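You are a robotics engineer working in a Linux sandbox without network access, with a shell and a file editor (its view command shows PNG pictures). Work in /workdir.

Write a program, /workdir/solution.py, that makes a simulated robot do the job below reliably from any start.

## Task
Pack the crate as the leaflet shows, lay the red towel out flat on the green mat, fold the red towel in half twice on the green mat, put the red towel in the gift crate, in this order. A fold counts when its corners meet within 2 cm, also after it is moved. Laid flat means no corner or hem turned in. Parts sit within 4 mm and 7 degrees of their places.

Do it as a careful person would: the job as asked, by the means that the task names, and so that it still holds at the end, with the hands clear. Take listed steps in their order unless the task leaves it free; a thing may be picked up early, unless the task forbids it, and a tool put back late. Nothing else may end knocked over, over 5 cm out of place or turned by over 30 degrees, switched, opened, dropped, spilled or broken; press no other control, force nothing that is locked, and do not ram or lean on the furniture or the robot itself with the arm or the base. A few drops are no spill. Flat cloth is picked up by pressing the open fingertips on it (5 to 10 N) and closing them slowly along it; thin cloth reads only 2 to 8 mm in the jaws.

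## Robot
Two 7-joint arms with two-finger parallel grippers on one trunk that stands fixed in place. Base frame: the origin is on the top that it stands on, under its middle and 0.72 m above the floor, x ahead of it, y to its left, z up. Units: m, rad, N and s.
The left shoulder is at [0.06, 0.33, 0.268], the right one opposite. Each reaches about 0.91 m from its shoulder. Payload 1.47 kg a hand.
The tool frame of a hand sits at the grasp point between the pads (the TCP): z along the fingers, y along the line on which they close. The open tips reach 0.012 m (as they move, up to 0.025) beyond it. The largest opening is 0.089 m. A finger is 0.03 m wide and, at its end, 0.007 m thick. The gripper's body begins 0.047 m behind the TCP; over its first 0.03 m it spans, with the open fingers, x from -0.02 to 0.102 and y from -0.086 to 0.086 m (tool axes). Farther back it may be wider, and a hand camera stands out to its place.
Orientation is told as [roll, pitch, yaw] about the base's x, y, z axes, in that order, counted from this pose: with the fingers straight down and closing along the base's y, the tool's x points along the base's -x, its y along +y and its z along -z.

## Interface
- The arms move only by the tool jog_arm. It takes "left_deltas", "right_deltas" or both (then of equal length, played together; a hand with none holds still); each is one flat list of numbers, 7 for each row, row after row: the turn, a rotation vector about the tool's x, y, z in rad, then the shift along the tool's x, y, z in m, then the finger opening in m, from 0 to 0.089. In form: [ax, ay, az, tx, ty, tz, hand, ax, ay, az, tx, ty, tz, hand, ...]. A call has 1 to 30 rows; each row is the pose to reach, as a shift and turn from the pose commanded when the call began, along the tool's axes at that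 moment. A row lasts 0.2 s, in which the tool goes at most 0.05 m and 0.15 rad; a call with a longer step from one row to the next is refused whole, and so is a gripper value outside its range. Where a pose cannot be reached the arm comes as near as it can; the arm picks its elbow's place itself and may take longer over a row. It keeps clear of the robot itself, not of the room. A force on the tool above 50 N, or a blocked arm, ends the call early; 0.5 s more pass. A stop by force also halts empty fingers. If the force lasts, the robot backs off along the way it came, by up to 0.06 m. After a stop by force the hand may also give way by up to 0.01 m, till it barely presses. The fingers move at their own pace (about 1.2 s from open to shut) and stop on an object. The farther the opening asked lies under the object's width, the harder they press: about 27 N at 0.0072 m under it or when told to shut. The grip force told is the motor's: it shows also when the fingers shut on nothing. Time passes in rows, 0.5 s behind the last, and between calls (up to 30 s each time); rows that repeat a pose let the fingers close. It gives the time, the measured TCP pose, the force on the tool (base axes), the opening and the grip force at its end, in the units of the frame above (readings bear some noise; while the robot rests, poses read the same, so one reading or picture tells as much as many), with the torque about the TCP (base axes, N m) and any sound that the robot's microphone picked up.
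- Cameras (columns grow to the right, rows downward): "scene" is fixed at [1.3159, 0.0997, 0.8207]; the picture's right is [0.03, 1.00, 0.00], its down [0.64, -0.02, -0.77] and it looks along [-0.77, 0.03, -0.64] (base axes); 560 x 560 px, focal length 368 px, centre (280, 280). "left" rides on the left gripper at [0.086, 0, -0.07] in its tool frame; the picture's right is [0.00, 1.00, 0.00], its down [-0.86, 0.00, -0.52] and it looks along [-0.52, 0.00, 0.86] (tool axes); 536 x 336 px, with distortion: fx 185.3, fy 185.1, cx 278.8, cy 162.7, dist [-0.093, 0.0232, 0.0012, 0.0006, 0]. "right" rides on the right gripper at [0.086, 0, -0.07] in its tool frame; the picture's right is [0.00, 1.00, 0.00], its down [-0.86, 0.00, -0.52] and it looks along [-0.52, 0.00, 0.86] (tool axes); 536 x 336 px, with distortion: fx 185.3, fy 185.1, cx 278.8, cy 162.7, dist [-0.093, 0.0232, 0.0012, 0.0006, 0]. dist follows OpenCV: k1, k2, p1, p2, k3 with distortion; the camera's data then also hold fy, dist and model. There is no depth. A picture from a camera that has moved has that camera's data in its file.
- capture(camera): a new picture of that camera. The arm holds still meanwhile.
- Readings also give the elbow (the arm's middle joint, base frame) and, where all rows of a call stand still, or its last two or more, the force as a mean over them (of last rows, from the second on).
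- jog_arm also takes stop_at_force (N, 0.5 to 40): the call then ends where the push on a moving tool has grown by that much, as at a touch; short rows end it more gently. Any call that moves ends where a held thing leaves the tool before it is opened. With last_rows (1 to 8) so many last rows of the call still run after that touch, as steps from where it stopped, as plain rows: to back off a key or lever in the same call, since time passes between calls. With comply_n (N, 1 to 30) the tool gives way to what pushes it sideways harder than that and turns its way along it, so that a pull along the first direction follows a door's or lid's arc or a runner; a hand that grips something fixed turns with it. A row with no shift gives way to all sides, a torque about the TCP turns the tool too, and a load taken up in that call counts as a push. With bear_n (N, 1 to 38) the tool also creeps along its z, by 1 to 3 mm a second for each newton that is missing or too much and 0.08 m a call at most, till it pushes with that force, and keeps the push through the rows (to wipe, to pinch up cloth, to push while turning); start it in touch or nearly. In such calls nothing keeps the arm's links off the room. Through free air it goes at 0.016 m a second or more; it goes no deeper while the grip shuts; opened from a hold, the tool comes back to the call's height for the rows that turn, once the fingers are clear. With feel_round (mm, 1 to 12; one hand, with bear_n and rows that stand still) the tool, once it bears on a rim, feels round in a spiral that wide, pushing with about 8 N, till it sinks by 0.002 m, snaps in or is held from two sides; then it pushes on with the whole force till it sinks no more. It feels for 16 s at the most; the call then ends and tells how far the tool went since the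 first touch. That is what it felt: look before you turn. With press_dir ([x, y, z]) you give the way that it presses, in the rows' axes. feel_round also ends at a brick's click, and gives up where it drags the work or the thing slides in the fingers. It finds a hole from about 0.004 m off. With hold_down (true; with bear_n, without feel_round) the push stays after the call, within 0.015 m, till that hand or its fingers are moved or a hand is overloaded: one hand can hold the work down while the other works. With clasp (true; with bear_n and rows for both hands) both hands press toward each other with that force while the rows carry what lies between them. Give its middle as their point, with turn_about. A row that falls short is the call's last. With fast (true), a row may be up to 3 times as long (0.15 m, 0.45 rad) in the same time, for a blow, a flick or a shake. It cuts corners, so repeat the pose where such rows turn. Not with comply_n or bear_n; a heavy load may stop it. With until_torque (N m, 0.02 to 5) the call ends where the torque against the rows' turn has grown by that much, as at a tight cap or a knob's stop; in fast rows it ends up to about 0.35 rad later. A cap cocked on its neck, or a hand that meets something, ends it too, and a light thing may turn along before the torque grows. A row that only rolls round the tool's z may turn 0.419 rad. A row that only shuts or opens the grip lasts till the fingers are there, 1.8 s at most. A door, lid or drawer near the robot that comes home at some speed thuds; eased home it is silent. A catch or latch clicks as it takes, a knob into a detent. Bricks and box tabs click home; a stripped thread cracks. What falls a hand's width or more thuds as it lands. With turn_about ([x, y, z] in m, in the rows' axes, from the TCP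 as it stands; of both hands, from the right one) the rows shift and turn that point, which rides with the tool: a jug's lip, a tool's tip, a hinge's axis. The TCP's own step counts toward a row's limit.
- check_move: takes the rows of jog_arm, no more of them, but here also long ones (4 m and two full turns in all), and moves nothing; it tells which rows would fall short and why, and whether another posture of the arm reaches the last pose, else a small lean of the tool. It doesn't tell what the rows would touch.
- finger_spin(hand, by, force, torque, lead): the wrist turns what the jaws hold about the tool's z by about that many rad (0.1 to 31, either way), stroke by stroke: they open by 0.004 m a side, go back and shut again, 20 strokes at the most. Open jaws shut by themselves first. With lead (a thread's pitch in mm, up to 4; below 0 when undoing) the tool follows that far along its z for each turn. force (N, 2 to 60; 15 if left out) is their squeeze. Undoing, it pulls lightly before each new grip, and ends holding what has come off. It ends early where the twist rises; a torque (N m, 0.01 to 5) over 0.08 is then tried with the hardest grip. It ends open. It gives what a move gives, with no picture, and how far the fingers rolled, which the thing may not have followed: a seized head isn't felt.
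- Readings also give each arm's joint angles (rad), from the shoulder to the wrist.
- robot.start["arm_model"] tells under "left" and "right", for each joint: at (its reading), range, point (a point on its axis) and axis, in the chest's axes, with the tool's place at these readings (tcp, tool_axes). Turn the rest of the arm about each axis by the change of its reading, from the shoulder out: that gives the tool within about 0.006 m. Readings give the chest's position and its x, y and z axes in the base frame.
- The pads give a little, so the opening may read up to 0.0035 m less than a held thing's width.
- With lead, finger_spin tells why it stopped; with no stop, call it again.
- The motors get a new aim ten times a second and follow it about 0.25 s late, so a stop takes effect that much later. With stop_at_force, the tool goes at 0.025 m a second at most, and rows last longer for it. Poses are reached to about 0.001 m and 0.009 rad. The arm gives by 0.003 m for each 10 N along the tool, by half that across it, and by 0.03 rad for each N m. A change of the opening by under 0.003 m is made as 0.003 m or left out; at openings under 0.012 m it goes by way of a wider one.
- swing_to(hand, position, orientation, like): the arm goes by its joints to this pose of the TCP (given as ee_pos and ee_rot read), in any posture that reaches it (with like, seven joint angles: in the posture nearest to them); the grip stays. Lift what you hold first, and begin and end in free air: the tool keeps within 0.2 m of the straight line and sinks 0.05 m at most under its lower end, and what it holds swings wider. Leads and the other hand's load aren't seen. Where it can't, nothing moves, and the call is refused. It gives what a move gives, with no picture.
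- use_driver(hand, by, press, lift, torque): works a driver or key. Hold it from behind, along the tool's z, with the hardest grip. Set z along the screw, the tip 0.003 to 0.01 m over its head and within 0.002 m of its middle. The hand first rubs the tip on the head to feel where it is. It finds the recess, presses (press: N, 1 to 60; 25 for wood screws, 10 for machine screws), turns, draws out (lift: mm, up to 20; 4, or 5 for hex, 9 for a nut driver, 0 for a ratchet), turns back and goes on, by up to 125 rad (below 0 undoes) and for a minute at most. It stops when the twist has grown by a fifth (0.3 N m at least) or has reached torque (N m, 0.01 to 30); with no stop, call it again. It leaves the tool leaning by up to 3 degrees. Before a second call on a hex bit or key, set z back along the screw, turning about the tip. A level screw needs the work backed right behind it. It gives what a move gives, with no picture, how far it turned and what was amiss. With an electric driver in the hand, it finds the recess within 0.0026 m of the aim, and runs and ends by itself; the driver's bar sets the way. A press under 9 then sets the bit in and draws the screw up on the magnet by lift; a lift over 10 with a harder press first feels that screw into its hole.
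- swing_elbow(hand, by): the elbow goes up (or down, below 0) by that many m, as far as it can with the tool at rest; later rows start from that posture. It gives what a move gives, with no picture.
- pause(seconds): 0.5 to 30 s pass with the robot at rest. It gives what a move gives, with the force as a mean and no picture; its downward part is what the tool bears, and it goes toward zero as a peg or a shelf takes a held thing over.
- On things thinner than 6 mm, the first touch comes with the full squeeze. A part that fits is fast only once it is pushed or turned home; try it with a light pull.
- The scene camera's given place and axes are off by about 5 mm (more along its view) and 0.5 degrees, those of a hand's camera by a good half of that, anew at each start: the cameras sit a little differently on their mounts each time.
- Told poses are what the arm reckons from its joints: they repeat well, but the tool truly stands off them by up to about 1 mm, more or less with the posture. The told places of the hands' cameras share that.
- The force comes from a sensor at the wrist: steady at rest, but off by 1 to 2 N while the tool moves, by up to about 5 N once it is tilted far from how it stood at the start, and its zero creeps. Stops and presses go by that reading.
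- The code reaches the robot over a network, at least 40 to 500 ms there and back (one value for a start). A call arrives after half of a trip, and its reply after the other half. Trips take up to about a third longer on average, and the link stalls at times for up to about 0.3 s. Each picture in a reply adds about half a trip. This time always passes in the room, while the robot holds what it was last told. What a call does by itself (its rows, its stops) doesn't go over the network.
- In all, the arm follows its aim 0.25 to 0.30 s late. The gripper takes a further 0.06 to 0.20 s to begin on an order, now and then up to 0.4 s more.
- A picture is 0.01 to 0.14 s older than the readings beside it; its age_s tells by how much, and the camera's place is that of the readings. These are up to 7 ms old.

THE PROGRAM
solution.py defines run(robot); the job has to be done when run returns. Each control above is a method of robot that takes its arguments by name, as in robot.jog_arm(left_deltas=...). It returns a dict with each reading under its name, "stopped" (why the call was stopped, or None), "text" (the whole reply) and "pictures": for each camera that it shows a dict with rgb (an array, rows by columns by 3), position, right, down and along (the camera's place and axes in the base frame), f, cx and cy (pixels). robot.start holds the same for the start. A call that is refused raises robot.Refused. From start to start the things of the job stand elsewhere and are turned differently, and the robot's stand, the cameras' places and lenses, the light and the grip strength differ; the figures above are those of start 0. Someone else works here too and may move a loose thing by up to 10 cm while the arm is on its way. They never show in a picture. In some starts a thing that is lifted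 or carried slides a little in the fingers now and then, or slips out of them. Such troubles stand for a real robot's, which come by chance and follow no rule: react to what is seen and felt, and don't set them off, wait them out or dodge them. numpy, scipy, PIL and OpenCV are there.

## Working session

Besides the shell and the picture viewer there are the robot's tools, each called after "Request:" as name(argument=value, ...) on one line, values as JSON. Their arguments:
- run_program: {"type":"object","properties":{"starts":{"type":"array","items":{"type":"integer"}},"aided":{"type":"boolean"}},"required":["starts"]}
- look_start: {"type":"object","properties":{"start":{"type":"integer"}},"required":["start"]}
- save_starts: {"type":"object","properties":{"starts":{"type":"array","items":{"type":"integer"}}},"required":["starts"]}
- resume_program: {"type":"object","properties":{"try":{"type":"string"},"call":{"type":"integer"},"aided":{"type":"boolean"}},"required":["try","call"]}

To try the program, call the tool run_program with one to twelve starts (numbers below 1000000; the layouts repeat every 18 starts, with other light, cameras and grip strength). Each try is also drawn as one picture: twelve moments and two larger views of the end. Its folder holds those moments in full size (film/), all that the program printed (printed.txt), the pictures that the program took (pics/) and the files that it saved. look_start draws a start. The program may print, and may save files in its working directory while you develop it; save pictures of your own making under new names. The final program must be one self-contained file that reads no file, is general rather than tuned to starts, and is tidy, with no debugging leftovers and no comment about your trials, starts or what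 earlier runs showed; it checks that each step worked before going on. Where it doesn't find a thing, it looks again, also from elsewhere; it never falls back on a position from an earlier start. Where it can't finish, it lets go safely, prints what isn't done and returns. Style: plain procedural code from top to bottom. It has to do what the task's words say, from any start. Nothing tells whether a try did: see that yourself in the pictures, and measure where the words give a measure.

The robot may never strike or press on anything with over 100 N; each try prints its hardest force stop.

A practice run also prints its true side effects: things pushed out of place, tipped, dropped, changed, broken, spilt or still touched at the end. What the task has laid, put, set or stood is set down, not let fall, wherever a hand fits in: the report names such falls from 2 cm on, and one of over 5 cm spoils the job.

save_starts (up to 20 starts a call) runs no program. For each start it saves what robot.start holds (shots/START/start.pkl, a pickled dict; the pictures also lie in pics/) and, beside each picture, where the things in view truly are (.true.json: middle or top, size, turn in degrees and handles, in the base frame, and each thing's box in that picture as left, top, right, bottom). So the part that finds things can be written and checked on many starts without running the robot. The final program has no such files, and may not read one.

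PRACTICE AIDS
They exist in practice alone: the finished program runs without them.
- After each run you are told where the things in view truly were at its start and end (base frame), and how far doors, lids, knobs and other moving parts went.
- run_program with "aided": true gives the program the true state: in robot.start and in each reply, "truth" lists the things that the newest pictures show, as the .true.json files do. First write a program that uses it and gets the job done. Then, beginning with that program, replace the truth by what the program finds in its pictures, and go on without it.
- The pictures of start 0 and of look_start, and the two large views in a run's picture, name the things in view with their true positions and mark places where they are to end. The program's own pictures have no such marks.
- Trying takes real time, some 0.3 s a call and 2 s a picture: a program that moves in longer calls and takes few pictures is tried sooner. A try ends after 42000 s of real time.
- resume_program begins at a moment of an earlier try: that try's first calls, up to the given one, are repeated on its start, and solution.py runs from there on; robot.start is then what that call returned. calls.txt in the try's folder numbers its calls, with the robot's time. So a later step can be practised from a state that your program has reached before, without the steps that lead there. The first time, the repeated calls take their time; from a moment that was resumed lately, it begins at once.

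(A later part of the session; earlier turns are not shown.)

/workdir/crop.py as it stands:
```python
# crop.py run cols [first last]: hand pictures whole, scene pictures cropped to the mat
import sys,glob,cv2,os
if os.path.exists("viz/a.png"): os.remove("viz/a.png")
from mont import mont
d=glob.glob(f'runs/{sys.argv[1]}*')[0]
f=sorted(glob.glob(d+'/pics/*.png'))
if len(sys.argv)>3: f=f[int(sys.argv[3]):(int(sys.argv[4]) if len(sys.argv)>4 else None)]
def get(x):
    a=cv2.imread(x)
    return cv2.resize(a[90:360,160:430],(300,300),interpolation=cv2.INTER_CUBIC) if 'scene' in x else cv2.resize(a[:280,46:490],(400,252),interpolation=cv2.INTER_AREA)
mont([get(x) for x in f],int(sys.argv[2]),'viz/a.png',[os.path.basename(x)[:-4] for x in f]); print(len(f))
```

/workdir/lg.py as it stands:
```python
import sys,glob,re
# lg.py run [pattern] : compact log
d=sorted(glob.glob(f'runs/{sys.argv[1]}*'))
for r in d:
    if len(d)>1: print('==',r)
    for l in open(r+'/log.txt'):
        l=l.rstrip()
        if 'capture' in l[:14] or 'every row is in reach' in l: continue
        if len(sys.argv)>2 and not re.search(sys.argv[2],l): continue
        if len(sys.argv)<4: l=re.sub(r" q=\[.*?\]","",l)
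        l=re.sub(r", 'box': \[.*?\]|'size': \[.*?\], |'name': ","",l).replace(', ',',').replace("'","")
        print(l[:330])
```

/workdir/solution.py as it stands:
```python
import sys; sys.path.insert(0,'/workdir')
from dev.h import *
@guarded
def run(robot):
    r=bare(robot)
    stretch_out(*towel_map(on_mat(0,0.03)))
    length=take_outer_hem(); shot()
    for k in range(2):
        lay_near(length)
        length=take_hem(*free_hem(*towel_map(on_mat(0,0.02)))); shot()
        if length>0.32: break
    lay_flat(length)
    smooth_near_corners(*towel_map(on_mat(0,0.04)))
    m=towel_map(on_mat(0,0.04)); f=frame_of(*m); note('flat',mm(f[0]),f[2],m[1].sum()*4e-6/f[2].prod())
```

```bash
cd /workdir && wc -l src/*.py dev/h.py solution.py && cat src/a_motion.py
```

```text
  244 src/a_motion.py
  206 src/b_vision.py
  130 src/c_things.py
  283 src/d_pack.py
  384 src/e_towel.py
   88 dev/h.py
   14 solution.py
 1349 total
"""Packs the gift crate, lays the towel flat, folds it twice and puts it into the crate."""
import cv2
import numpy as np
from scipy import ndimage
from scipy.optimize import least_squares
from scipy.spatial.transform import Rotation
from scipy.special import expit

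UP = np.array([0.0, 0.0, 1.0])
DOWN_POSE = np.diag([-1.0, 1.0, -1.0])      # tool axes at roll = pitch = yaw = 0
CAMERA_AT = np.array([0.086, 0.0, -0.07])   # hand camera, in the tool frame
CAMERA_AXES = np.array([[0, 1, 0], [-0.8558, 0, -0.5173], [-0.5173, 0, 0.8558]]).T
HANDS = ("left", "right")
OPEN = 0.089
WRIST = 0.247          # how far the wrist lies behind the grasp point
SAFE_HEIGHT = 0.34     # of a hand that passes over the leaflet

state = {}      # the robot, its last readings, the openings asked and what was found so far


class Trouble(Exception):
    """A step could not be finished."""


# ---------------------------------------------------------------- geometry

def turn(vector):
    return cv2.Rodrigues(np.asarray(vector, float))[0]


def turn_between(a, b):
    """Rotation vector, in base axes, that takes the axes a to the axes b."""
    return Rotation.from_matrix(b @ a.T).as_rotvec()


def along(angle):
    return np.array([np.cos(angle), np.sin(angle), 0.0])


def heading(vector):
    return np.arctan2(vector[1], vector[0])


def norm(vector):
    return float(np.linalg.norm(vector))


def unit(vector):
    return vector / max(norm(vector), 1e-9)


def wrap(angle, period=2 * np.pi):
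    return (angle + period / 2) % period - period / 2


def at_height(point, z):
    return np.array([point[0], point[1], z])


def tool_axes(yaw, lean=(0, 0, 0)):
    """Fingers down at that yaw, then tipped toward the level vector lean by its length."""
    return turn(np.cross(lean, UP)) @ turn(yaw * UP) @ DOWN_POSE


def yaw_and_lean(axes):
    fingers = axes[:, 2]
    lean = unit(at_height(fingers, 0)) * np.arccos(np.clip(-fingers[2], -1, 1))
    return heading(-(turn(np.cross(UP, lean)) @ axes)[:, 0]), lean


# ---------------------------------------------------------------- moving the arms

def pose(hand):
    now = state["now"]
    axes = Rotation.from_euler("xyz", now[hand + "_ee_rot"]).as_matrix() @ DOWN_POSE
    return np.array(now[hand + "_ee_pos"]), axes


def aim(hand):
    return state["aim"].get(hand) or pose(hand)


def opening(hand):
    return state["now"][hand + "_gripper_width"]


def grip_force(hand):
    return state["now"][hand + "_grip_force"]


def force(hand):
    return np.array(state["now"][hand + "_force"])


def wrench(hand):
    return np.array([state["now"][hand + "_force"], state["now"][hand + "_ft_torque"]])


def shoulder(hand):
    return state["shoulder"][hand]


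def wrist_reach(hand, place, axes):
    return norm(place - WRIST * axes[:, 2] - shoulder(hand))


def cramped(hand, place, axes):
    """Whether a pose brings the wrist so near the shoulder that the elbow has to swing down."""
    return wrist_reach(hand, place, axes) < 0.2


def deltas(hand, rows):
    """Rows of (place, axes, opening) in the form that the arm takes; turns may pass half a round."""
    (here, axes), flat, last = aim(hand), [], np.zeros(3)
    for place, row_axes, width in rows:
        twist = axes.T @ turn_between(axes, row_axes)
        last = min(twist, twist - 2 * np.pi * unit(twist), key=lambda other: norm(other - last))
        flat += [*last, *(axes.T @ (place - here)), width]
    return {hand + "_deltas": [float(value) for value in flat]}


def play(paths, **options):
    """Runs rows of (place, axes[, opening]) for one or both hands; tells whether it was stopped."""
    if any(cramped(hand, *row[:2]) and not cramped(hand, *aim(hand)) for hand in paths for row in paths[hand]):
        raise Trouble("a hand would come too near its own base")
    count = max(len(rows) for rows in paths.values())
    for first in range(0, count, 30):
        orders = {}
        for hand, rows in paths.items():
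            part = []
            for row in (rows + rows[-1:] * count)[first:min(first + 30, count)]:
                if len(row) > 2:
                    state["asked"][hand] = row[2]
                part.append((*row[:2], state["asked"][hand]))
            orders.update(deltas(hand, part))
            state["aim"][hand] = part[-1][:2]
        state["now"] = state["robot"].jog_arm(**orders, **options)
        for hand in paths:
            follow_aim(hand, bool(state["now"]["stopped"] or "bear_n" in options))
        if state["now"]["stopped"] or "out of reach" in state["now"]["text"]:
            return True
    return False


def follow_aim(hand, lost):
    """Keeps track of the commanded pose, which the readings only show in coarse steps."""
    (place, axes), (true_place, true_axes) = aim(hand), pose(hand)
    shift, twist = true_place - place, turn_between(axes, true_axes)
    lost = lost or norm(shift) > 0.01 or norm(twist) > 0.06
    share = 1.0 if lost else 0.2 if norm(force(hand)) < 1.5 else 0.0
    state["aim"][hand] = place + share * shift, turn(share * twist) @ axes


def line(start, end, step=0.04, count=None):
    shift, twist = end[0] - start[0], turn_between(start[1], end[1])
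    count = count or int(max(norm(shift) / step, norm(twist) / 0.13)) + 1
    return [(start[0] + shift * k / count, turn(twist * k / count) @ start[1])
            for k in range(1, count + 1)]


def polar(hand, place, axes):
    """A pose about the shoulder. The yaw is counted so that the last joint never meets its stop."""
    out = place - shoulder(hand)
    bearing = heading(out)
    yaw, lean = yaw_and_lean(axes)
    return np.r_[norm(out[:2]), bearing, place[2], (yaw - bearing) % (2 * np.pi),
                 (turn(-bearing * UP) @ lean)[:2]]


def arc(hand, start, end, step=0.04):
    """Rows that lead round the arm's own base instead of past it."""
    a, b = polar(hand, *start), polar(hand, *end)
    wrist = np.pi - state["wrist sense"][hand] * state["now"][hand + "_joint angles"][6]
    a[3] = wrist + wrap(a[3] - wrist)
    for count in range(1, 300):
        rows = []
        for k in range(count + 1):
            reach, bearing, z, yaw, lean_x, lean_y = a + (b - a) * k / count
            rows.append((at_height(shoulder(hand) + reach * along(bearing), z),
                         tool_axes(yaw + bearing, turn(bearing * UP) @ [lean_x, lean_y, 0])))
        if all(norm(q[0] - p[0]) < step and norm(turn_between(p[1], q[1])) < 0.13
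               for p, q in zip(rows, rows[1:])):
            return rows[1:]


def move(hand, place, axes=None, width=None, step=0.04, **options):
    if width is not None:
        state["asked"][hand] = width
    start = aim(hand)
    return play({hand: line(start, (place, start[1] if axes is None else axes), step)}, **options)


def travel(hand, place, axes, height, width=None):
    """Up to a clear height, round the base, and down to the place."""
    if width is not None:
        state["asked"][hand] = width
    start = aim(hand)
    lifted = (at_height(start[0], max(height, start[0][2])), start[1])
    above = (at_height(place, max(height, place[2])), axes)
    rows = line(start, lifted) if height > start[0][2] + 0.002 else []
    rows += arc(hand, lifted, above)
    rows += line(above, (place, axes)) if above[0][2] > place[2] + 0.002 else []
    if play({hand: rows}):
        raise Trouble(f"the {hand} arm could not go where it was sent")
    raise_elbow(hand)


def descend(hand, z, touch, step=0.005):
    """Straight down to z, or till the push has grown by touch; tells whether it met something."""
    place, axes = aim(hand)
    touched = move(hand, at_height(place, z), step=step, stop_at_force=touch)
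    if touched:
        place, axes = line((place, axes), pose(hand), count=2)[0]
        state["aim"][hand] = at_height(place, pose(hand)[0][2]), axes
    return touched


def rise(hand, z):
    move(hand, at_height(aim(hand)[0], max(z, aim(hand)[0][2])))


def set_fingers(hand, width):
    play({hand: [(*aim(hand), width)]})


def can_reach(hand, place, axes):
    rows = arc(hand, aim(hand), (at_height(place, max(place[2], 0.15)), axes))
    rows = rows[::-1][::len(rows) // 10 + 1][::-1] + [(place, axes)]
    orders = deltas(hand, [(*row, state["asked"][hand]) for row in rows])
    return "short" not in state["robot"].check_move(**orders)["text"]


def wrist_turn(hand, place, yaw):
    """How far a yaw at that place turns the wrist from the middle of its range."""
    return abs(wrap(yaw - heading(place - shoulder(hand)) - np.pi))


def raise_elbow(hand):
    """Brings an elbow that has swung out sideways back over the line from shoulder to wrist."""
    place, axes = pose(hand)
    sideways = np.cross(UP, unit(at_height(place - WRIST * axes[:, 2] - shoulder(hand), 0)))
    if abs((np.array(state["now"][hand + "_elbow"]) - shoulder(hand)) @ sideways) > 0.06:
        state["now"] = state["robot"].swing_elbow(hand=hand, by=0.3)
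        follow_aim(hand, True)
```

```bash
cd /workdir && cat src/e_towel.py
```

```text
# ---------------------------------------------------------------- seeing the towel

TOWEL = np.array([0.395, 0.275])
MAP_CELL = 0.002
SHORT_HEM = 0.28     # hands that are less far apart than this hold no long hem
NEAR_HEM = -0.11     # where the flat towel begins, across the mat from its middle


def way(u, v):
    """A level vector: u along the mat toward the robot's left, v across it away from the robot."""
    return u * along(state["mat"][2]) + v * along(state["mat"][2] - np.pi / 2)


def on_mat(u, v, z=0.0):
    return at_height(state["mat"], MAT_TOP + z) + way(u, v)


def disc(radius):
    return cv2.getStructuringElement(cv2.MORPH_ELLIPSE, (2 * radius + 1,) * 2)


def largest_part(mask):
    parts, count = ndimage.label(mask)
    return parts == 1 + np.argmax(np.bincount(parts.ravel(), minlength=2)[1:])


def cloth_on(picture, points):
    """Which points of a grid with 2 mm between them the towel covers, its white flowers included."""
    hue, saturation, value = np.moveaxis(picture["hsv"], -1, 0)
    red = coloured(picture, "red") & picture["free"]
    pale = (saturation < 0.45) & (value > 0.55) & ~coloured(picture, "green") & picture["free"]
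    red, pale = np.moveaxis(sample(np.dstack([red, pale]), project(picture, points)) > 0.5, -1, 0)
    red = cv2.morphologyEx(red.astype(np.uint8), cv2.MORPH_OPEN, disc(1))
    parts, count = ndimage.label(pale)
    flowers = pale & (np.bincount(parts.ravel()) < 200)[parts]
    cloth = cv2.morphologyEx(red | flowers, cv2.MORPH_CLOSE, disc(3))
    return ndimage.binary_fill_holes(largest_part(cloth & cv2.dilate(red, disc(7))))


def towel_map(centre):
    """A grid on the table and the towel's part of it, as the left hand sees it from above that place."""
    travel("left", *viewpoint(at_height(centre, 0.36), heading(way(0, -1)), 0.2), 0.2, OPEN)
    cells = grid(centre, 0.4, MAP_CELL) + (MAT_TOP + 0.002) * UP
    cloth = cloth_on(look("left"), cells)
    note("map", corners())
    return cells, cloth


def peaks(cells, cloth):
    """The sharp points of the towel's outline, sharpest first, each with the way into the cloth."""
    filled = cv2.filter2D(cloth * 1.0, -1, disc(13) / disc(13).sum())
    filled[~cloth] = 1
    sharp = (filled < 0.42) & (filled == ndimage.minimum_filter(filled, 21))
    found = []
    for tip in cells[sharp][np.argsort(filled[sharp])]:
        near = cells[cloth & (np.linalg.norm(cells - tip, axis=-1) < 0.04)]
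        found.append((tip, unit(near.mean(0) - tip)))
    return found


def frame_of(cells, cloth):
    """The middle of the least rectangle round the towel, its axes (near u and v) and its sides."""
    middle, sides, angle = cv2.minAreaRect(cells[cloth][:, :2].astype(np.float32))
    yaw = state["mat"][2] + wrap(np.radians(angle) - state["mat"][2], np.pi / 2)
    axes = np.array([along(yaw), along(yaw - np.pi / 2)])
    spread = cells[cloth] @ axes.T
    low, high = np.percentile(spread, [1.5, 98.5], axis=0)
    return at_height((low + high) / 2 @ axes, MAT_TOP), axes, (high - low) / 0.97


# ---------------------------------------------------------------- taking hold of it

PRESS = 7.0
WINDOW = 0.02
CORNER_DEPTH = 0.028    # of a pinch across a corner, from its tip
NO_LEAN = np.zeros(3)


def tip_length(width):
    """How far the fingertips reach beyond the grasp point at an opening."""
    return np.interp(width, [0.015, 0.03, 0.045, 0.06, 0.075, OPEN], [0.025, 0.0247, 0.0235, 0.0212, 0.0172, 0.012])


def reaching(hand, place, facing, lean=NO_LEAN, level=False):
    """Fingers down with the camera on the side of facing, tipped by lean and as the reach asks.

    With level, the reach does not lift one fingertip above the other.
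    """
    out = facing if level else unit(at_height(place - shoulder(hand), 0))
    for more in sorted(np.arange(-1.3, 1.31, 0.05), key=abs):
        axes = tool_axes(heading(-facing), lean + more * out)
        body = min((place + axes @ [x, y, -0.047])[2] for x, y in ((0, 0.086), (0, -0.086), (0.102, 0)))
        if 0.22 < wrist_reach(hand, place, axes) < (0.7 if level else 0.66) and body > 0.015:
            return axes
    raise Trouble(f"the {hand} hand cannot reach the towel")


def can_pinch(hand, place):
    return 0.17 < norm((place - shoulder(hand))[:2]) < 0.72


def gather(hand, middle, facing, span, end=0.0, lean=NO_LEAN, drift=NO_LEAN):
    """Presses the open fingertips on the cloth to both sides of middle and closes them slowly to end.

    With drift, the way from one finger to the other, that other finger stays in place.
    """
    if not can_pinch(hand, middle):
        raise Trouble(f"the {hand} hand cannot reach the towel")
    axes = reaching(hand, at_height(middle, 0.03), facing, lean, level=True)

    def row(width, z):
        tips = at_height(middle + (span - width) / 2 * drift, z)
        return tips - tip_length(width) * axes[:, 2], axes, width

    travel(hand, *row(span, 0.075)[:2], 0.12, span)
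    descend(hand, tip_length(span) + 0.02, 3.0) or descend(hand, tip_length(span) - 0.008, 3.0, step=0.0015)
    widths = np.r_[[span] * 3, np.arange(span, max(end, 0.009), -0.005), [end] * 3]
    for _ in range(3):
        z = (aim(hand)[0] + tip_length(opening(hand)) * axes[:, 2])[2]
        if not play({hand: [row(width, z) for width in widths]}, bear_n=PRESS):
            break
        widths = widths[(widths < opening(hand) - 0.003) | (widths == end)]
    rise(hand, aim(hand)[0][2] + 0.003)
    if not end and grip_force(hand) < 18:       # the table's drag has held the fingers back
        set_fingers(hand, opening(hand) + 0.005)
        set_fingers(hand, 0.0)
    rise(hand, aim(hand)[0][2] + 0.01)
    note("gathered", hand, mm(middle), opening(hand), grip_force(hand), corners())


def holds_cloth(hand):
    return state["asked"][hand] == 0 and opening(hand) > 0.0004


def pinch(hand, middle, facing, span, **options):
    gather(hand, middle, facing, span, **options)
    if not holds_cloth(hand):
        raise Trouble(f"the {hand} hand did not get hold of the towel")


def pinch_across(tip, inward, toward):
    """The left hand's fingers go down on both sides of a corner and sweep up all its layers."""
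    pinch("left", tip + CORNER_DEPTH * inward, inward * np.sign(inward @ toward), OPEN)


def pinch_tip(hand, tip, inward, toward):
    """One finger sweeps a corner's tip up against the other; the camera is on the side of toward."""
    side = np.cross(inward, UP)
    pinch(hand, tip + 0.031 * inward, side * np.sign(side @ toward), 0.05, lean=0.06 * inward, drift=inward)


def carry(goals, step=0.03):
    """Moves hands that hold the towel together, in straight lines, to their (place, axes)."""
    count = max(len(line(aim(hand), goal, step)) for hand, goal in goals.items())
    stopped = play({hand: line(aim(hand), goal, count=count) for hand, goal in goals.items()})
    if stopped or not all(map(holds_cloth, goals)):
        raise Trouble("the towel could not be carried on")
    for hand in goals:
        raise_elbow(hand)


def hold_out(right, direction, length, step=0.03):
    """Carries the towel till the right hand is at right and the left one that far from it."""
    direction = unit(direction)
    left = right + length * direction
    carry({"right": (right, reaching("right", right, direction)),
           "left": (left, reaching("left", left, -direction))}, step)


def tighten(longest):
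    """Draws the hands apart till the towel pulls at them; gives the length of cloth between them."""
    right, direction = aim("right")[0], unit(aim("left")[0] - aim("right")[0])
    slack = (force("right") - force("left")) @ direction / 2
    for length in np.arange(norm(aim("left")[0] - right) + 0.008, longest, 0.008):
        carry({"left": (right + length * direction, aim("left")[1])})
        if (force("right") - force("left")) @ direction / 2 > slack + 1.0:
            note("taut", length, corners())
            return length - 0.01
    raise Trouble("the towel does not hang from both hands")


def let_go(hands=HANDS, width=0.04):
    play({hand: [(*aim(hand), width)] for hand in hands})
    play({hand: line(aim(hand), (aim(hand)[0] - 0.07 * aim(hand)[1][:, 2], aim(hand)[1]), count=3)
          for hand in hands})


def back_off(hand):
    """Takes a hand that leans toward its own base outward, to where it can stand upright."""
    place, axes = aim(hand)
    out = at_height(place - shoulder(hand), 0)
    if norm(out) < 0.26:
        move(hand, at_height(shoulder(hand) + 0.26 * unit(out), max(place[2], 0.12)))


def put_down():
    """Lays whatever the hands still hold of the towel on the mat, and takes the right arm out of the way."""
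    holding = [hand for hand in HANDS if holds_cloth(hand)]
    for hand in HANDS:
        if hand not in holding:
            let_go([hand])
            back_off(hand)
            stand_by(hand)
    goals = {"left": on_mat(0.03, 0.06, 0.07), "right": on_mat(-0.14, -0.06, 0.07)}
    if holding:
        for z in (max(0.2, min(aim(hand)[0][2] for hand in holding)), 0.07):
            play({hand: line(aim(hand), (at_height(goals[hand], z), reaching(hand, at_height(goals[hand], z),
                 unit(at_height(aim(hand)[1][:, 0] + aim(hand)[1][:, 2], 0)))), count=20) for hand in holding})
        let_go(holding, 0.06)
        stand_by("right")


# ---------------------------------------------------------------- laying it flat

def pointing(hand):
    """The way that a hand points when it holds the towel in the air."""
    return heading(state["hanging"] - shoulder(hand)) - (1.0 if hand == "left" else 0.0)


def level_hand(hand, lean=1.4):
    return tool_axes(pointing(hand) + np.pi, lean * along(pointing(hand)))


def hanging_tips(picture, top):
    """The towel's points that seem to hang farthest from top, taken to lie in the upright plane under it."""
    across = np.cross(UP, unit(at_height(top - camera(picture)[0], 0)))
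    plane = (top + np.arange(-0.2, 0.2, MAP_CELL)[:, None] * across
             - np.arange(0, 0.65, MAP_CELL)[:, None, None] * UP)
    cloth = cloth_on(picture, plane)
    if cloth.sum() < 300:
        raise Trouble("the towel does not hang from the hand")
    farthest = plane[cloth][np.argmax(np.linalg.norm(plane[cloth] - top, axis=1))]
    return [farthest] + [tip for tip, _ in peaks(plane, cloth) if norm(tip - top) > norm(farthest - top) - 0.05]


def matched_point(pictures, seen):
    """Moves a point along the last picture's line of sight to where all show the same pattern round it."""
    eye = camera(pictures[-1])[0]
    offsets = grid((0, 0), 0.04, MAP_CELL).reshape(-1, 3)
    patch = seen + offsets[:, :1] * np.cross(UP, unit(seen - eye)) + offsets[:, 1:2] * UP
    scales = np.arange(0.45, 1.55, 0.01)
    patches = eye + scales[:, None, None] * (patch - eye)
    reds = [sample(cv2.GaussianBlur(coloured(picture, "red") * 1.0, (0, 0), 2.5), project(picture, patches))
            for picture in pictures]
    weights = np.exp(-(offsets ** 2).sum(1) / (2 * WINDOW ** 2))
    unlike = sum((red - reds[-1]) ** 2 @ weights for red in reds[:-1])
    return eye + scales[np.argmin(unlike)] * (seen - eye)


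def lowest_corner(top):
    """Where the lowest corner is of the towel that hangs from top, from views of the right hand."""
    ahead, aside = along(pointing("right")), along(pointing("right") + np.pi / 2)
    tip, pictures = top - 0.28 * UP, []
    for side in (0.0, -0.05, 0.05, 0.0):
        z = max(tip[2], 0.43)
        travel("right", at_height(top, z) - 0.17 * ahead + side * aside, level_hand("right"), 0.0, OPEN)
        pictures.append(look("right"))
        tips = hanging_tips(pictures[-1], top)
        tip = tips[0]
    return max((matched_point(pictures[1:], tip) for tip in tips), key=lambda tip: norm(tip - top))


def take_lowest():
    """Takes the lowest corner of the towel that the left hand holds up; gives the length between."""
    top = pose("left")[0]
    tip = lowest_corner(top)
    note("lowest", mm(tip), norm(top - tip), corners())
    grip = tip + 0.012 * UP
    lean = np.interp(grip[2], [0.33, 0.41, 0.5], [1.1, 1.4, 1.75])     # keeps the wrist above the leaflet
    move("right", grip - 0.09 * along(pointing("right")), level_hand("right", lean))
    move("right", grip, step=0.02)
    set_fingers("right", 0.0)
    if not holds_cloth("right"):
        raise Trouble("the hanging corner was missed")
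    return norm(top - tip)


def stretch_out(cells, cloth):
    """Lifts the towel by a tip, takes the corner that then hangs lowest, and lays it down between the two."""
    middle = cells[cloth].mean(0)
    tips = [peak for peak in peaks(cells, cloth) if can_pinch("left", peak[0] + CORNER_DEPTH * peak[1])]
    if not tips:
        raise Trouble("no corner of the towel is in reach")
    tip, inward = max(tips, key=lambda peak: norm(peak[0] - middle) + state["chance"].normal() * 0.004)
    pinch_across(tip, inward, tip - shoulder("left"))
    travel("left", at_height(state["hanging"], 0.87), level_hand("left", 1.55), 0.5)
    state["now"] = state["robot"].pause(seconds=3.0)
    length = take_lowest() - 0.02
    hold_out(on_mat(-0.21, 0.08, 0.38), way(1, 0.5), length)
    length = tighten(length + 0.1)
    hold_out(on_mat(-0.21, 0.08, 0.24), way(1, 0.5), length)
    hold_out(on_mat(-0.21, -0.11, 0.06), way(1, 0.2), length, step=0.02)
    let_go(["left"], 0.05)
    back_off("left")


def hem_end(found, corner, shortest):
    """The far end of the hem that runs from a corner along the towel's right side."""
    ends = [peak for peak in found if shortest < norm(peak[0] - corner) < 0.41]
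    note("ends", mm(corner), [mm(tip) for tip, _ in ends])
    if not ends:
        raise Trouble("no corner of the towel lies free")
    return min(ends, key=lambda peak: unit(peak[0] - corner) @ way(1, 0))


def lift_hem():
    """Lifts the hem between the hands till the towel hangs from it; gives the length between them."""
    hem = at_height(aim("left")[0] - aim("right")[0], 0)
    hold_out(at_height(aim("right")[0], 0.2), hem, norm(hem) - 0.01)
    hold_out(on_mat(-0.18, -0.03, 0.44), way(1, 0.4), norm(hem) - 0.01)
    return tighten(TOWEL[0] + 0.02)


def take_outer_hem():
    """The left hand takes the end of the outermost hem from the right hand's corner: nothing lies over it."""
    held = at_height(pose("right")[0], MAT_TOP)
    pinch_tip("left", *hem_end(peaks(*towel_map(on_mat(-0.03, 0.06))), held, 0.19), way(-1, -1))
    return lift_hem()


def take_hem(right, left):
    """Each hand takes one corner of a hem, given as its tip and the way into the cloth."""
    pinch_tip("left", *left, right[0] - left[0])
    pinch_tip("right", *right, left[0] - right[0])
    return lift_hem()


def lay_near(length):
    """Drags the towel down toward the robot, so that the hem that hung free lies clean and in reach."""
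    drop = TOWEL[1] if length > SHORT_HEM else TOWEL[0]
    for v, z in ((drop - 0.19, drop + 0.06), (drop - 0.19, drop - 0.035), (-0.12, 0.125), (-0.14, 0.045)):
        hold_out(on_mat(-0.17, v, z), way(1, 0.35), length, step=0.02)
    let_go(width=0.05)
    back_off("left")
    stand_by("right")


def free_hem(cells, cloth):
    """Both corners of a long hem that lies open on the far or the right side, or None."""
    found = peaks(cells, cloth)
    if len(found) > 2 and cloth.sum() * MAP_CELL ** 2 > 0.5 * TOWEL.prod():
        for sides in (((-0.6, 1), (0.6, 1)), ((-1, -0.6), (-1, 0.6))):
            right, left = (max(found, key=lambda peak: peak[0] @ way(*side)) for side in sides)
            note("hem", mm(right[0]), mm(left[0]), norm(left[0] - right[0]))
            if (0.31 < norm(left[0] - right[0]) < 0.41 and can_pinch("right", right[0] + 0.03 * right[1])
                    and can_pinch("left", left[0] + 0.03 * left[1])):
                return right, left


def lay_flat(length):
    """Drags the towel down on the mat by its long hem. The pinched tips end on its upper face."""
    for v, z, step in ((0.19, 0.34, 0.03), (0.19, 0.265, 0.02), (-0.02, 0.065, 0.02), (NEAR_HEM + 0.042, 0.035, 0.01)):
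        hold_out(on_mat(-length / 2, v, z), way(1, 0), length, step)
    note(corners())
    let_go()
    back_off("left")
    stand_by("right")


def smooth_corner(hand, corner, inward):
    """Strokes a corner's tip outward with the shut fingers and pats it down."""
    side = np.cross(inward, UP)
    axes = reaching(hand, at_height(corner, 0.03), side * np.sign(side @ way(0, 1)))
    lowest = 0.007 * abs(axes[2, 1]) + 0.015 * abs(axes[2, 0])

    def above(depth, gap):
        return at_height(corner + depth * inward, MAT_TOP + lowest + gap) - tip_length(0) * axes[:, 2]

    travel(hand, above(0.13, 0.06), axes, 0.1, 0.0)
    move(hand, above(0.11, 0.005), step=0.015)
    move(hand, above(0.016, 0.004), step=0.01)
    descend(hand, above(0, -0.008)[2], 3.0, step=0.001)
    move(hand, aim(hand)[0] - 0.06 * axes[:, 2])
    note("smoothed", hand, mm(corner), corners())


def smooth_near_corners(cells, cloth):
    middle, axes, _ = frame_of(cells, cloth)
    far = np.percentile(cells[cloth] @ axes[1], 98.5) + 0.004
    for hand, side in (("left", 1), ("right", -1)):
        corner = middle + side * TOWEL[0] / 2 * axes[0] + (far - TOWEL[1] - middle @ axes[1]) * axes[1]
        smooth_corner(hand, corner, unit(axes[1] - side * axes[0]))
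        back_off(hand)
    stand_by("right")
```

```bash
cd /workdir && cat dev/h.py solution.py tl.sh v.sh
```

```text
"dev harness: builds the solution from src/ and logs each call"
import glob,time,numpy as np,pickle
np.set_printoptions(precision=4,suppress=True,linewidth=170)
LOG=[]
class Spy:
    def __init__(s,robot): s.r=robot; s.Refused=robot.Refused; s.start=robot.start; s.truth=robot.start.get('truth'); s.f=open('log.txt','a'); s.n=0
    def __getattr__(s,name):
        def call(**kw):
            t=time.time(); s.n+=1
            try: r=getattr(s.r,name)(**kw)
            except s.r.Refused as e:
                print(s.n,name,'REFUSED',e,file=s.f,flush=True); raise
            if 'truth' in r: s.truth=r['truth']
            if name=='capture': print(s.n,name,kw,file=s.f,flush=True); return r
            if name=='check_move': print(s.n,name,r['text'],file=s.f,flush=True); return r
            extra=[l for l in r['text'].split('\n') if not l.startswith(('time_s','left_','right_','chest','left joints','right joints'))]
            hs=[h for h in('left','right') if h+'_deltas' in kw or kw.get('hand')==h] or ['left','right']
            o={k:v for k,v in kw.items() if 'deltas' not in k and k not in('like','position','orientation','hand')}
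            for h in hs:
                print(f"{s.n} {name[:5]} t={r['time_s']} ({time.time()-t:.0f}) {h[0]} n={len(kw.get(h+'_deltas',[]))//7} p={r[h+'_ee_pos']} r={r[h+'_ee_rot']} F={r[h+'_force']} T={r[h+'_ft_torque']} w={r[h+'_gripper_width']} g={r[h+'_grip_force']} q={np.round(r[h+'_joint angles'],2).tolist()}",o or '',extra or '',file=s.f,flush=True)
            return r
        return call
    def note(s,*a): print('#',*a,file=s.f,flush=True)
def source(): return '\n\n'.join(open(f).read() for f in sorted(glob.glob('/workdir/src/*.py')))
exec(compile(source(),'src','exec'),globals())
def init(robot):
    spy=Spy(robot); st=robot.start
    state.update(robot=spy,now=st,aim={},places={},chance=np.random.default_rng(0),mount={h:np.zeros(6) for h in HANDS},gains={h:np.ones(3) for h in HANDS},asked={h:(min(OPEN,st[h+'_gripper_width']) if st[h+'_grip_force']<3 else 0.0) for h in HANDS},
        shoulder={'left':np.array([.06,.33,.268]),'right':np.array([.06,-.33,.268])})
    mod=pickle.load(open('/workdir/shots/0/start.pkl','rb'))['arm_model']
    state['wrist sense']={h:np.sign(np.dot(mod[h]['axis'][6],mod[h]['tool_axes'][2])) for h in HANDS}
    return spy
def note(*a): state['robot'].note(*a)
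def thing(name): return [t for t in state['robot'].truth if t['name']==name]
s_=np.sqrt(.5); U=np.array([-s_,s_,0]); V=np.array([s_,s_,0]); MAT=np.array([0.29,0.368,0.003])
def M(u,v,z=0.): return MAT+u*U+v*V+z*UP
def toM(p): d=np.array(p)-MAT; return np.array([d@U,d@V,d[2]])
rad=np.radians
def corners():
    t=thing('red towel')
    return (' '.join('(%d,%d,%d)'%tuple(np.round(toM(c)*1e3)) for c in t[0]['own_corners']),t[0]['lies_open'],t[0]['top_z']) if t else None
def packed(robot):
    r=init(robot); state.update(pickle.load(open('/workdir/dev/state0.pkl','rb')))
    state['mat']=np.array([0.29,0.368,rad(135)]); state['hanging']=M(-0.15,0.05); return r
def shot(c='scene'):
    state['robot'].capture(camera=c); note('towel',corners())
def bare(robot):
    r=init(robot); state['mat']=np.array([0.29,0.368,rad(135)]); state['hanging']=M(-0.15,0.02)
    P=look_round({'right':[40]}); park('right'); P+=look_round({'left':[15]}); balance_colours(P); return r
def guarded(f):
    def run(robot):
        try: f(robot)
        except Exception as e:
            import traceback; note('FAILED',repr(e),[(x.name,x.lineno) for x in traceback.extract_tb(e.__traceback__)][1:5])
    return run

def mm(p): return '(%d,%d,%d)'%tuple(np.round(toM(p)*1e3))
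def stroke(hand,a,b,axes,gap):
    off=-0.025*axes[:,2]+(gap+0.007*abs(axes[2,1])+0.015*abs(axes[2,0]))*UP
    move(hand,a+off+0.05*UP,axes,0.0); move(hand,a+off,step=0.015)
    move(hand,b+off,step=0.01); move(hand,b+off-0.04*axes[:,2]); shot(hand)
def resumed(robot):
    r=packed(robot); state['mount']['left'][:]=0; state['gains']={h:np.ones(3) for h in HANDS}; return r
def tilt(axes,lean): return turn(np.cross(lean,UP))@axes
def ext(w): return np.interp(w,[0.015,0.03,0.045,0.06,0.075,0.089],[0.025,0.0247,0.0235,0.0212,0.0172,0.0121])
def spread():
    c=np.array(thing('red towel')[0]['own_corners']); return round(1e3*max(norm(a-b) for a in c for b in c))
def sweep(hand,middle,axes,span,end=0.0,shift=np.zeros(3),press=7):
    tips=lambda w,z: at_height(middle+(span-w)/2*shift,z)-ext(w)*axes[:,2]
    travel(hand,tips(span,0.03),axes,0.12,span); descend(hand,0.015,3,step=0.0015)
    z=(aim(hand)[0]+ext(span)*axes[:,2])[2]
    ws=np.r_[[span]*3,np.linspace(span,end,int((span-end)/0.005)+1)[1:],[end]*2]
    play({hand:[(tips(w,z),axes,w) for w in ws]},bear_n=press); note('swept',hand,opening(hand),force(hand),state['now'][hand+'_grip_force'])
    rise(hand,0.045)
def variant():
    "pops the next line of dev/queue.txt"
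    L=open('/workdir/dev/queue.txt').read().split('\n'); open('/workdir/dev/queue.txt','w').write('\n'.join(L[1:])); note('variant',L[0]); return L[0]

import os,re
START=int(re.findall(r'start(\d+)',os.getcwd())[-1]) if 'start' in os.getcwd() else -1
KEEP=('mount','gains','mat','crate','hanging')
def keep(): os.makedirs('/workdir/dev/cal',exist_ok=True); pickle.dump({k:state[k] for k in KEEP},open(f'/workdir/dev/cal/{START}.pkl','wb'))
def resumed(robot):
    r=init(robot); state.update(pickle.load(open(f'/workdir/dev/cal/{START}.pkl','rb'))); return r
def bare(robot):
    r=init(robot); P=survey(robot.start); measure_crate('left',spot_crate(P))
    state['mat']=fit([p for p in P if p['hand']=='left'],mat_outline(),'green',state['mat'],(4,2.5))[0]
    state['hanging']=on_mat(-0.15,0.02); note('mat',state['mat']); keep(); state['P']=P; return r
import sys; sys.path.insert(0,'/workdir')
from dev.h import *
@guarded
def run(robot):
    r=bare(robot)
    stretch_out(*towel_map(on_mat(0,0.03)))
    length=take_outer_hem(); shot()
    for k in range(2):
        lay_near(length)
        length=take_hem(*free_hem(*towel_map(on_mat(0,0.02)))); shot()
        if length>0.32: break
    lay_flat(length)
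    smooth_near_corners(*towel_map(on_mat(0,0.04)))
    m=towel_map(on_mat(0,0.04)); f=frame_of(*m); note('flat',mm(f[0]),f[2],m[1].sum()*4e-6/f[2].prod())
#!/bin/bash
# notes and alarms only
python lg.py $1 '^#|short by|leant|left the|slip|\[the|stopped' | sed -E 's/ r=\[[^]]*\]//; s/ T=\[[^]]*\]//; s/; the commanded pose.*//; s/approached as far as the arm can//' | cut -c1-${2:-200}
#!/bin/bash
# notes of a run and its pictures
./tl.sh $1 | grep -v 'force on the tool ch\|# towel' | cut -c1-170; python crop.py $1 ${2:-4} ${3:-0} $4
```

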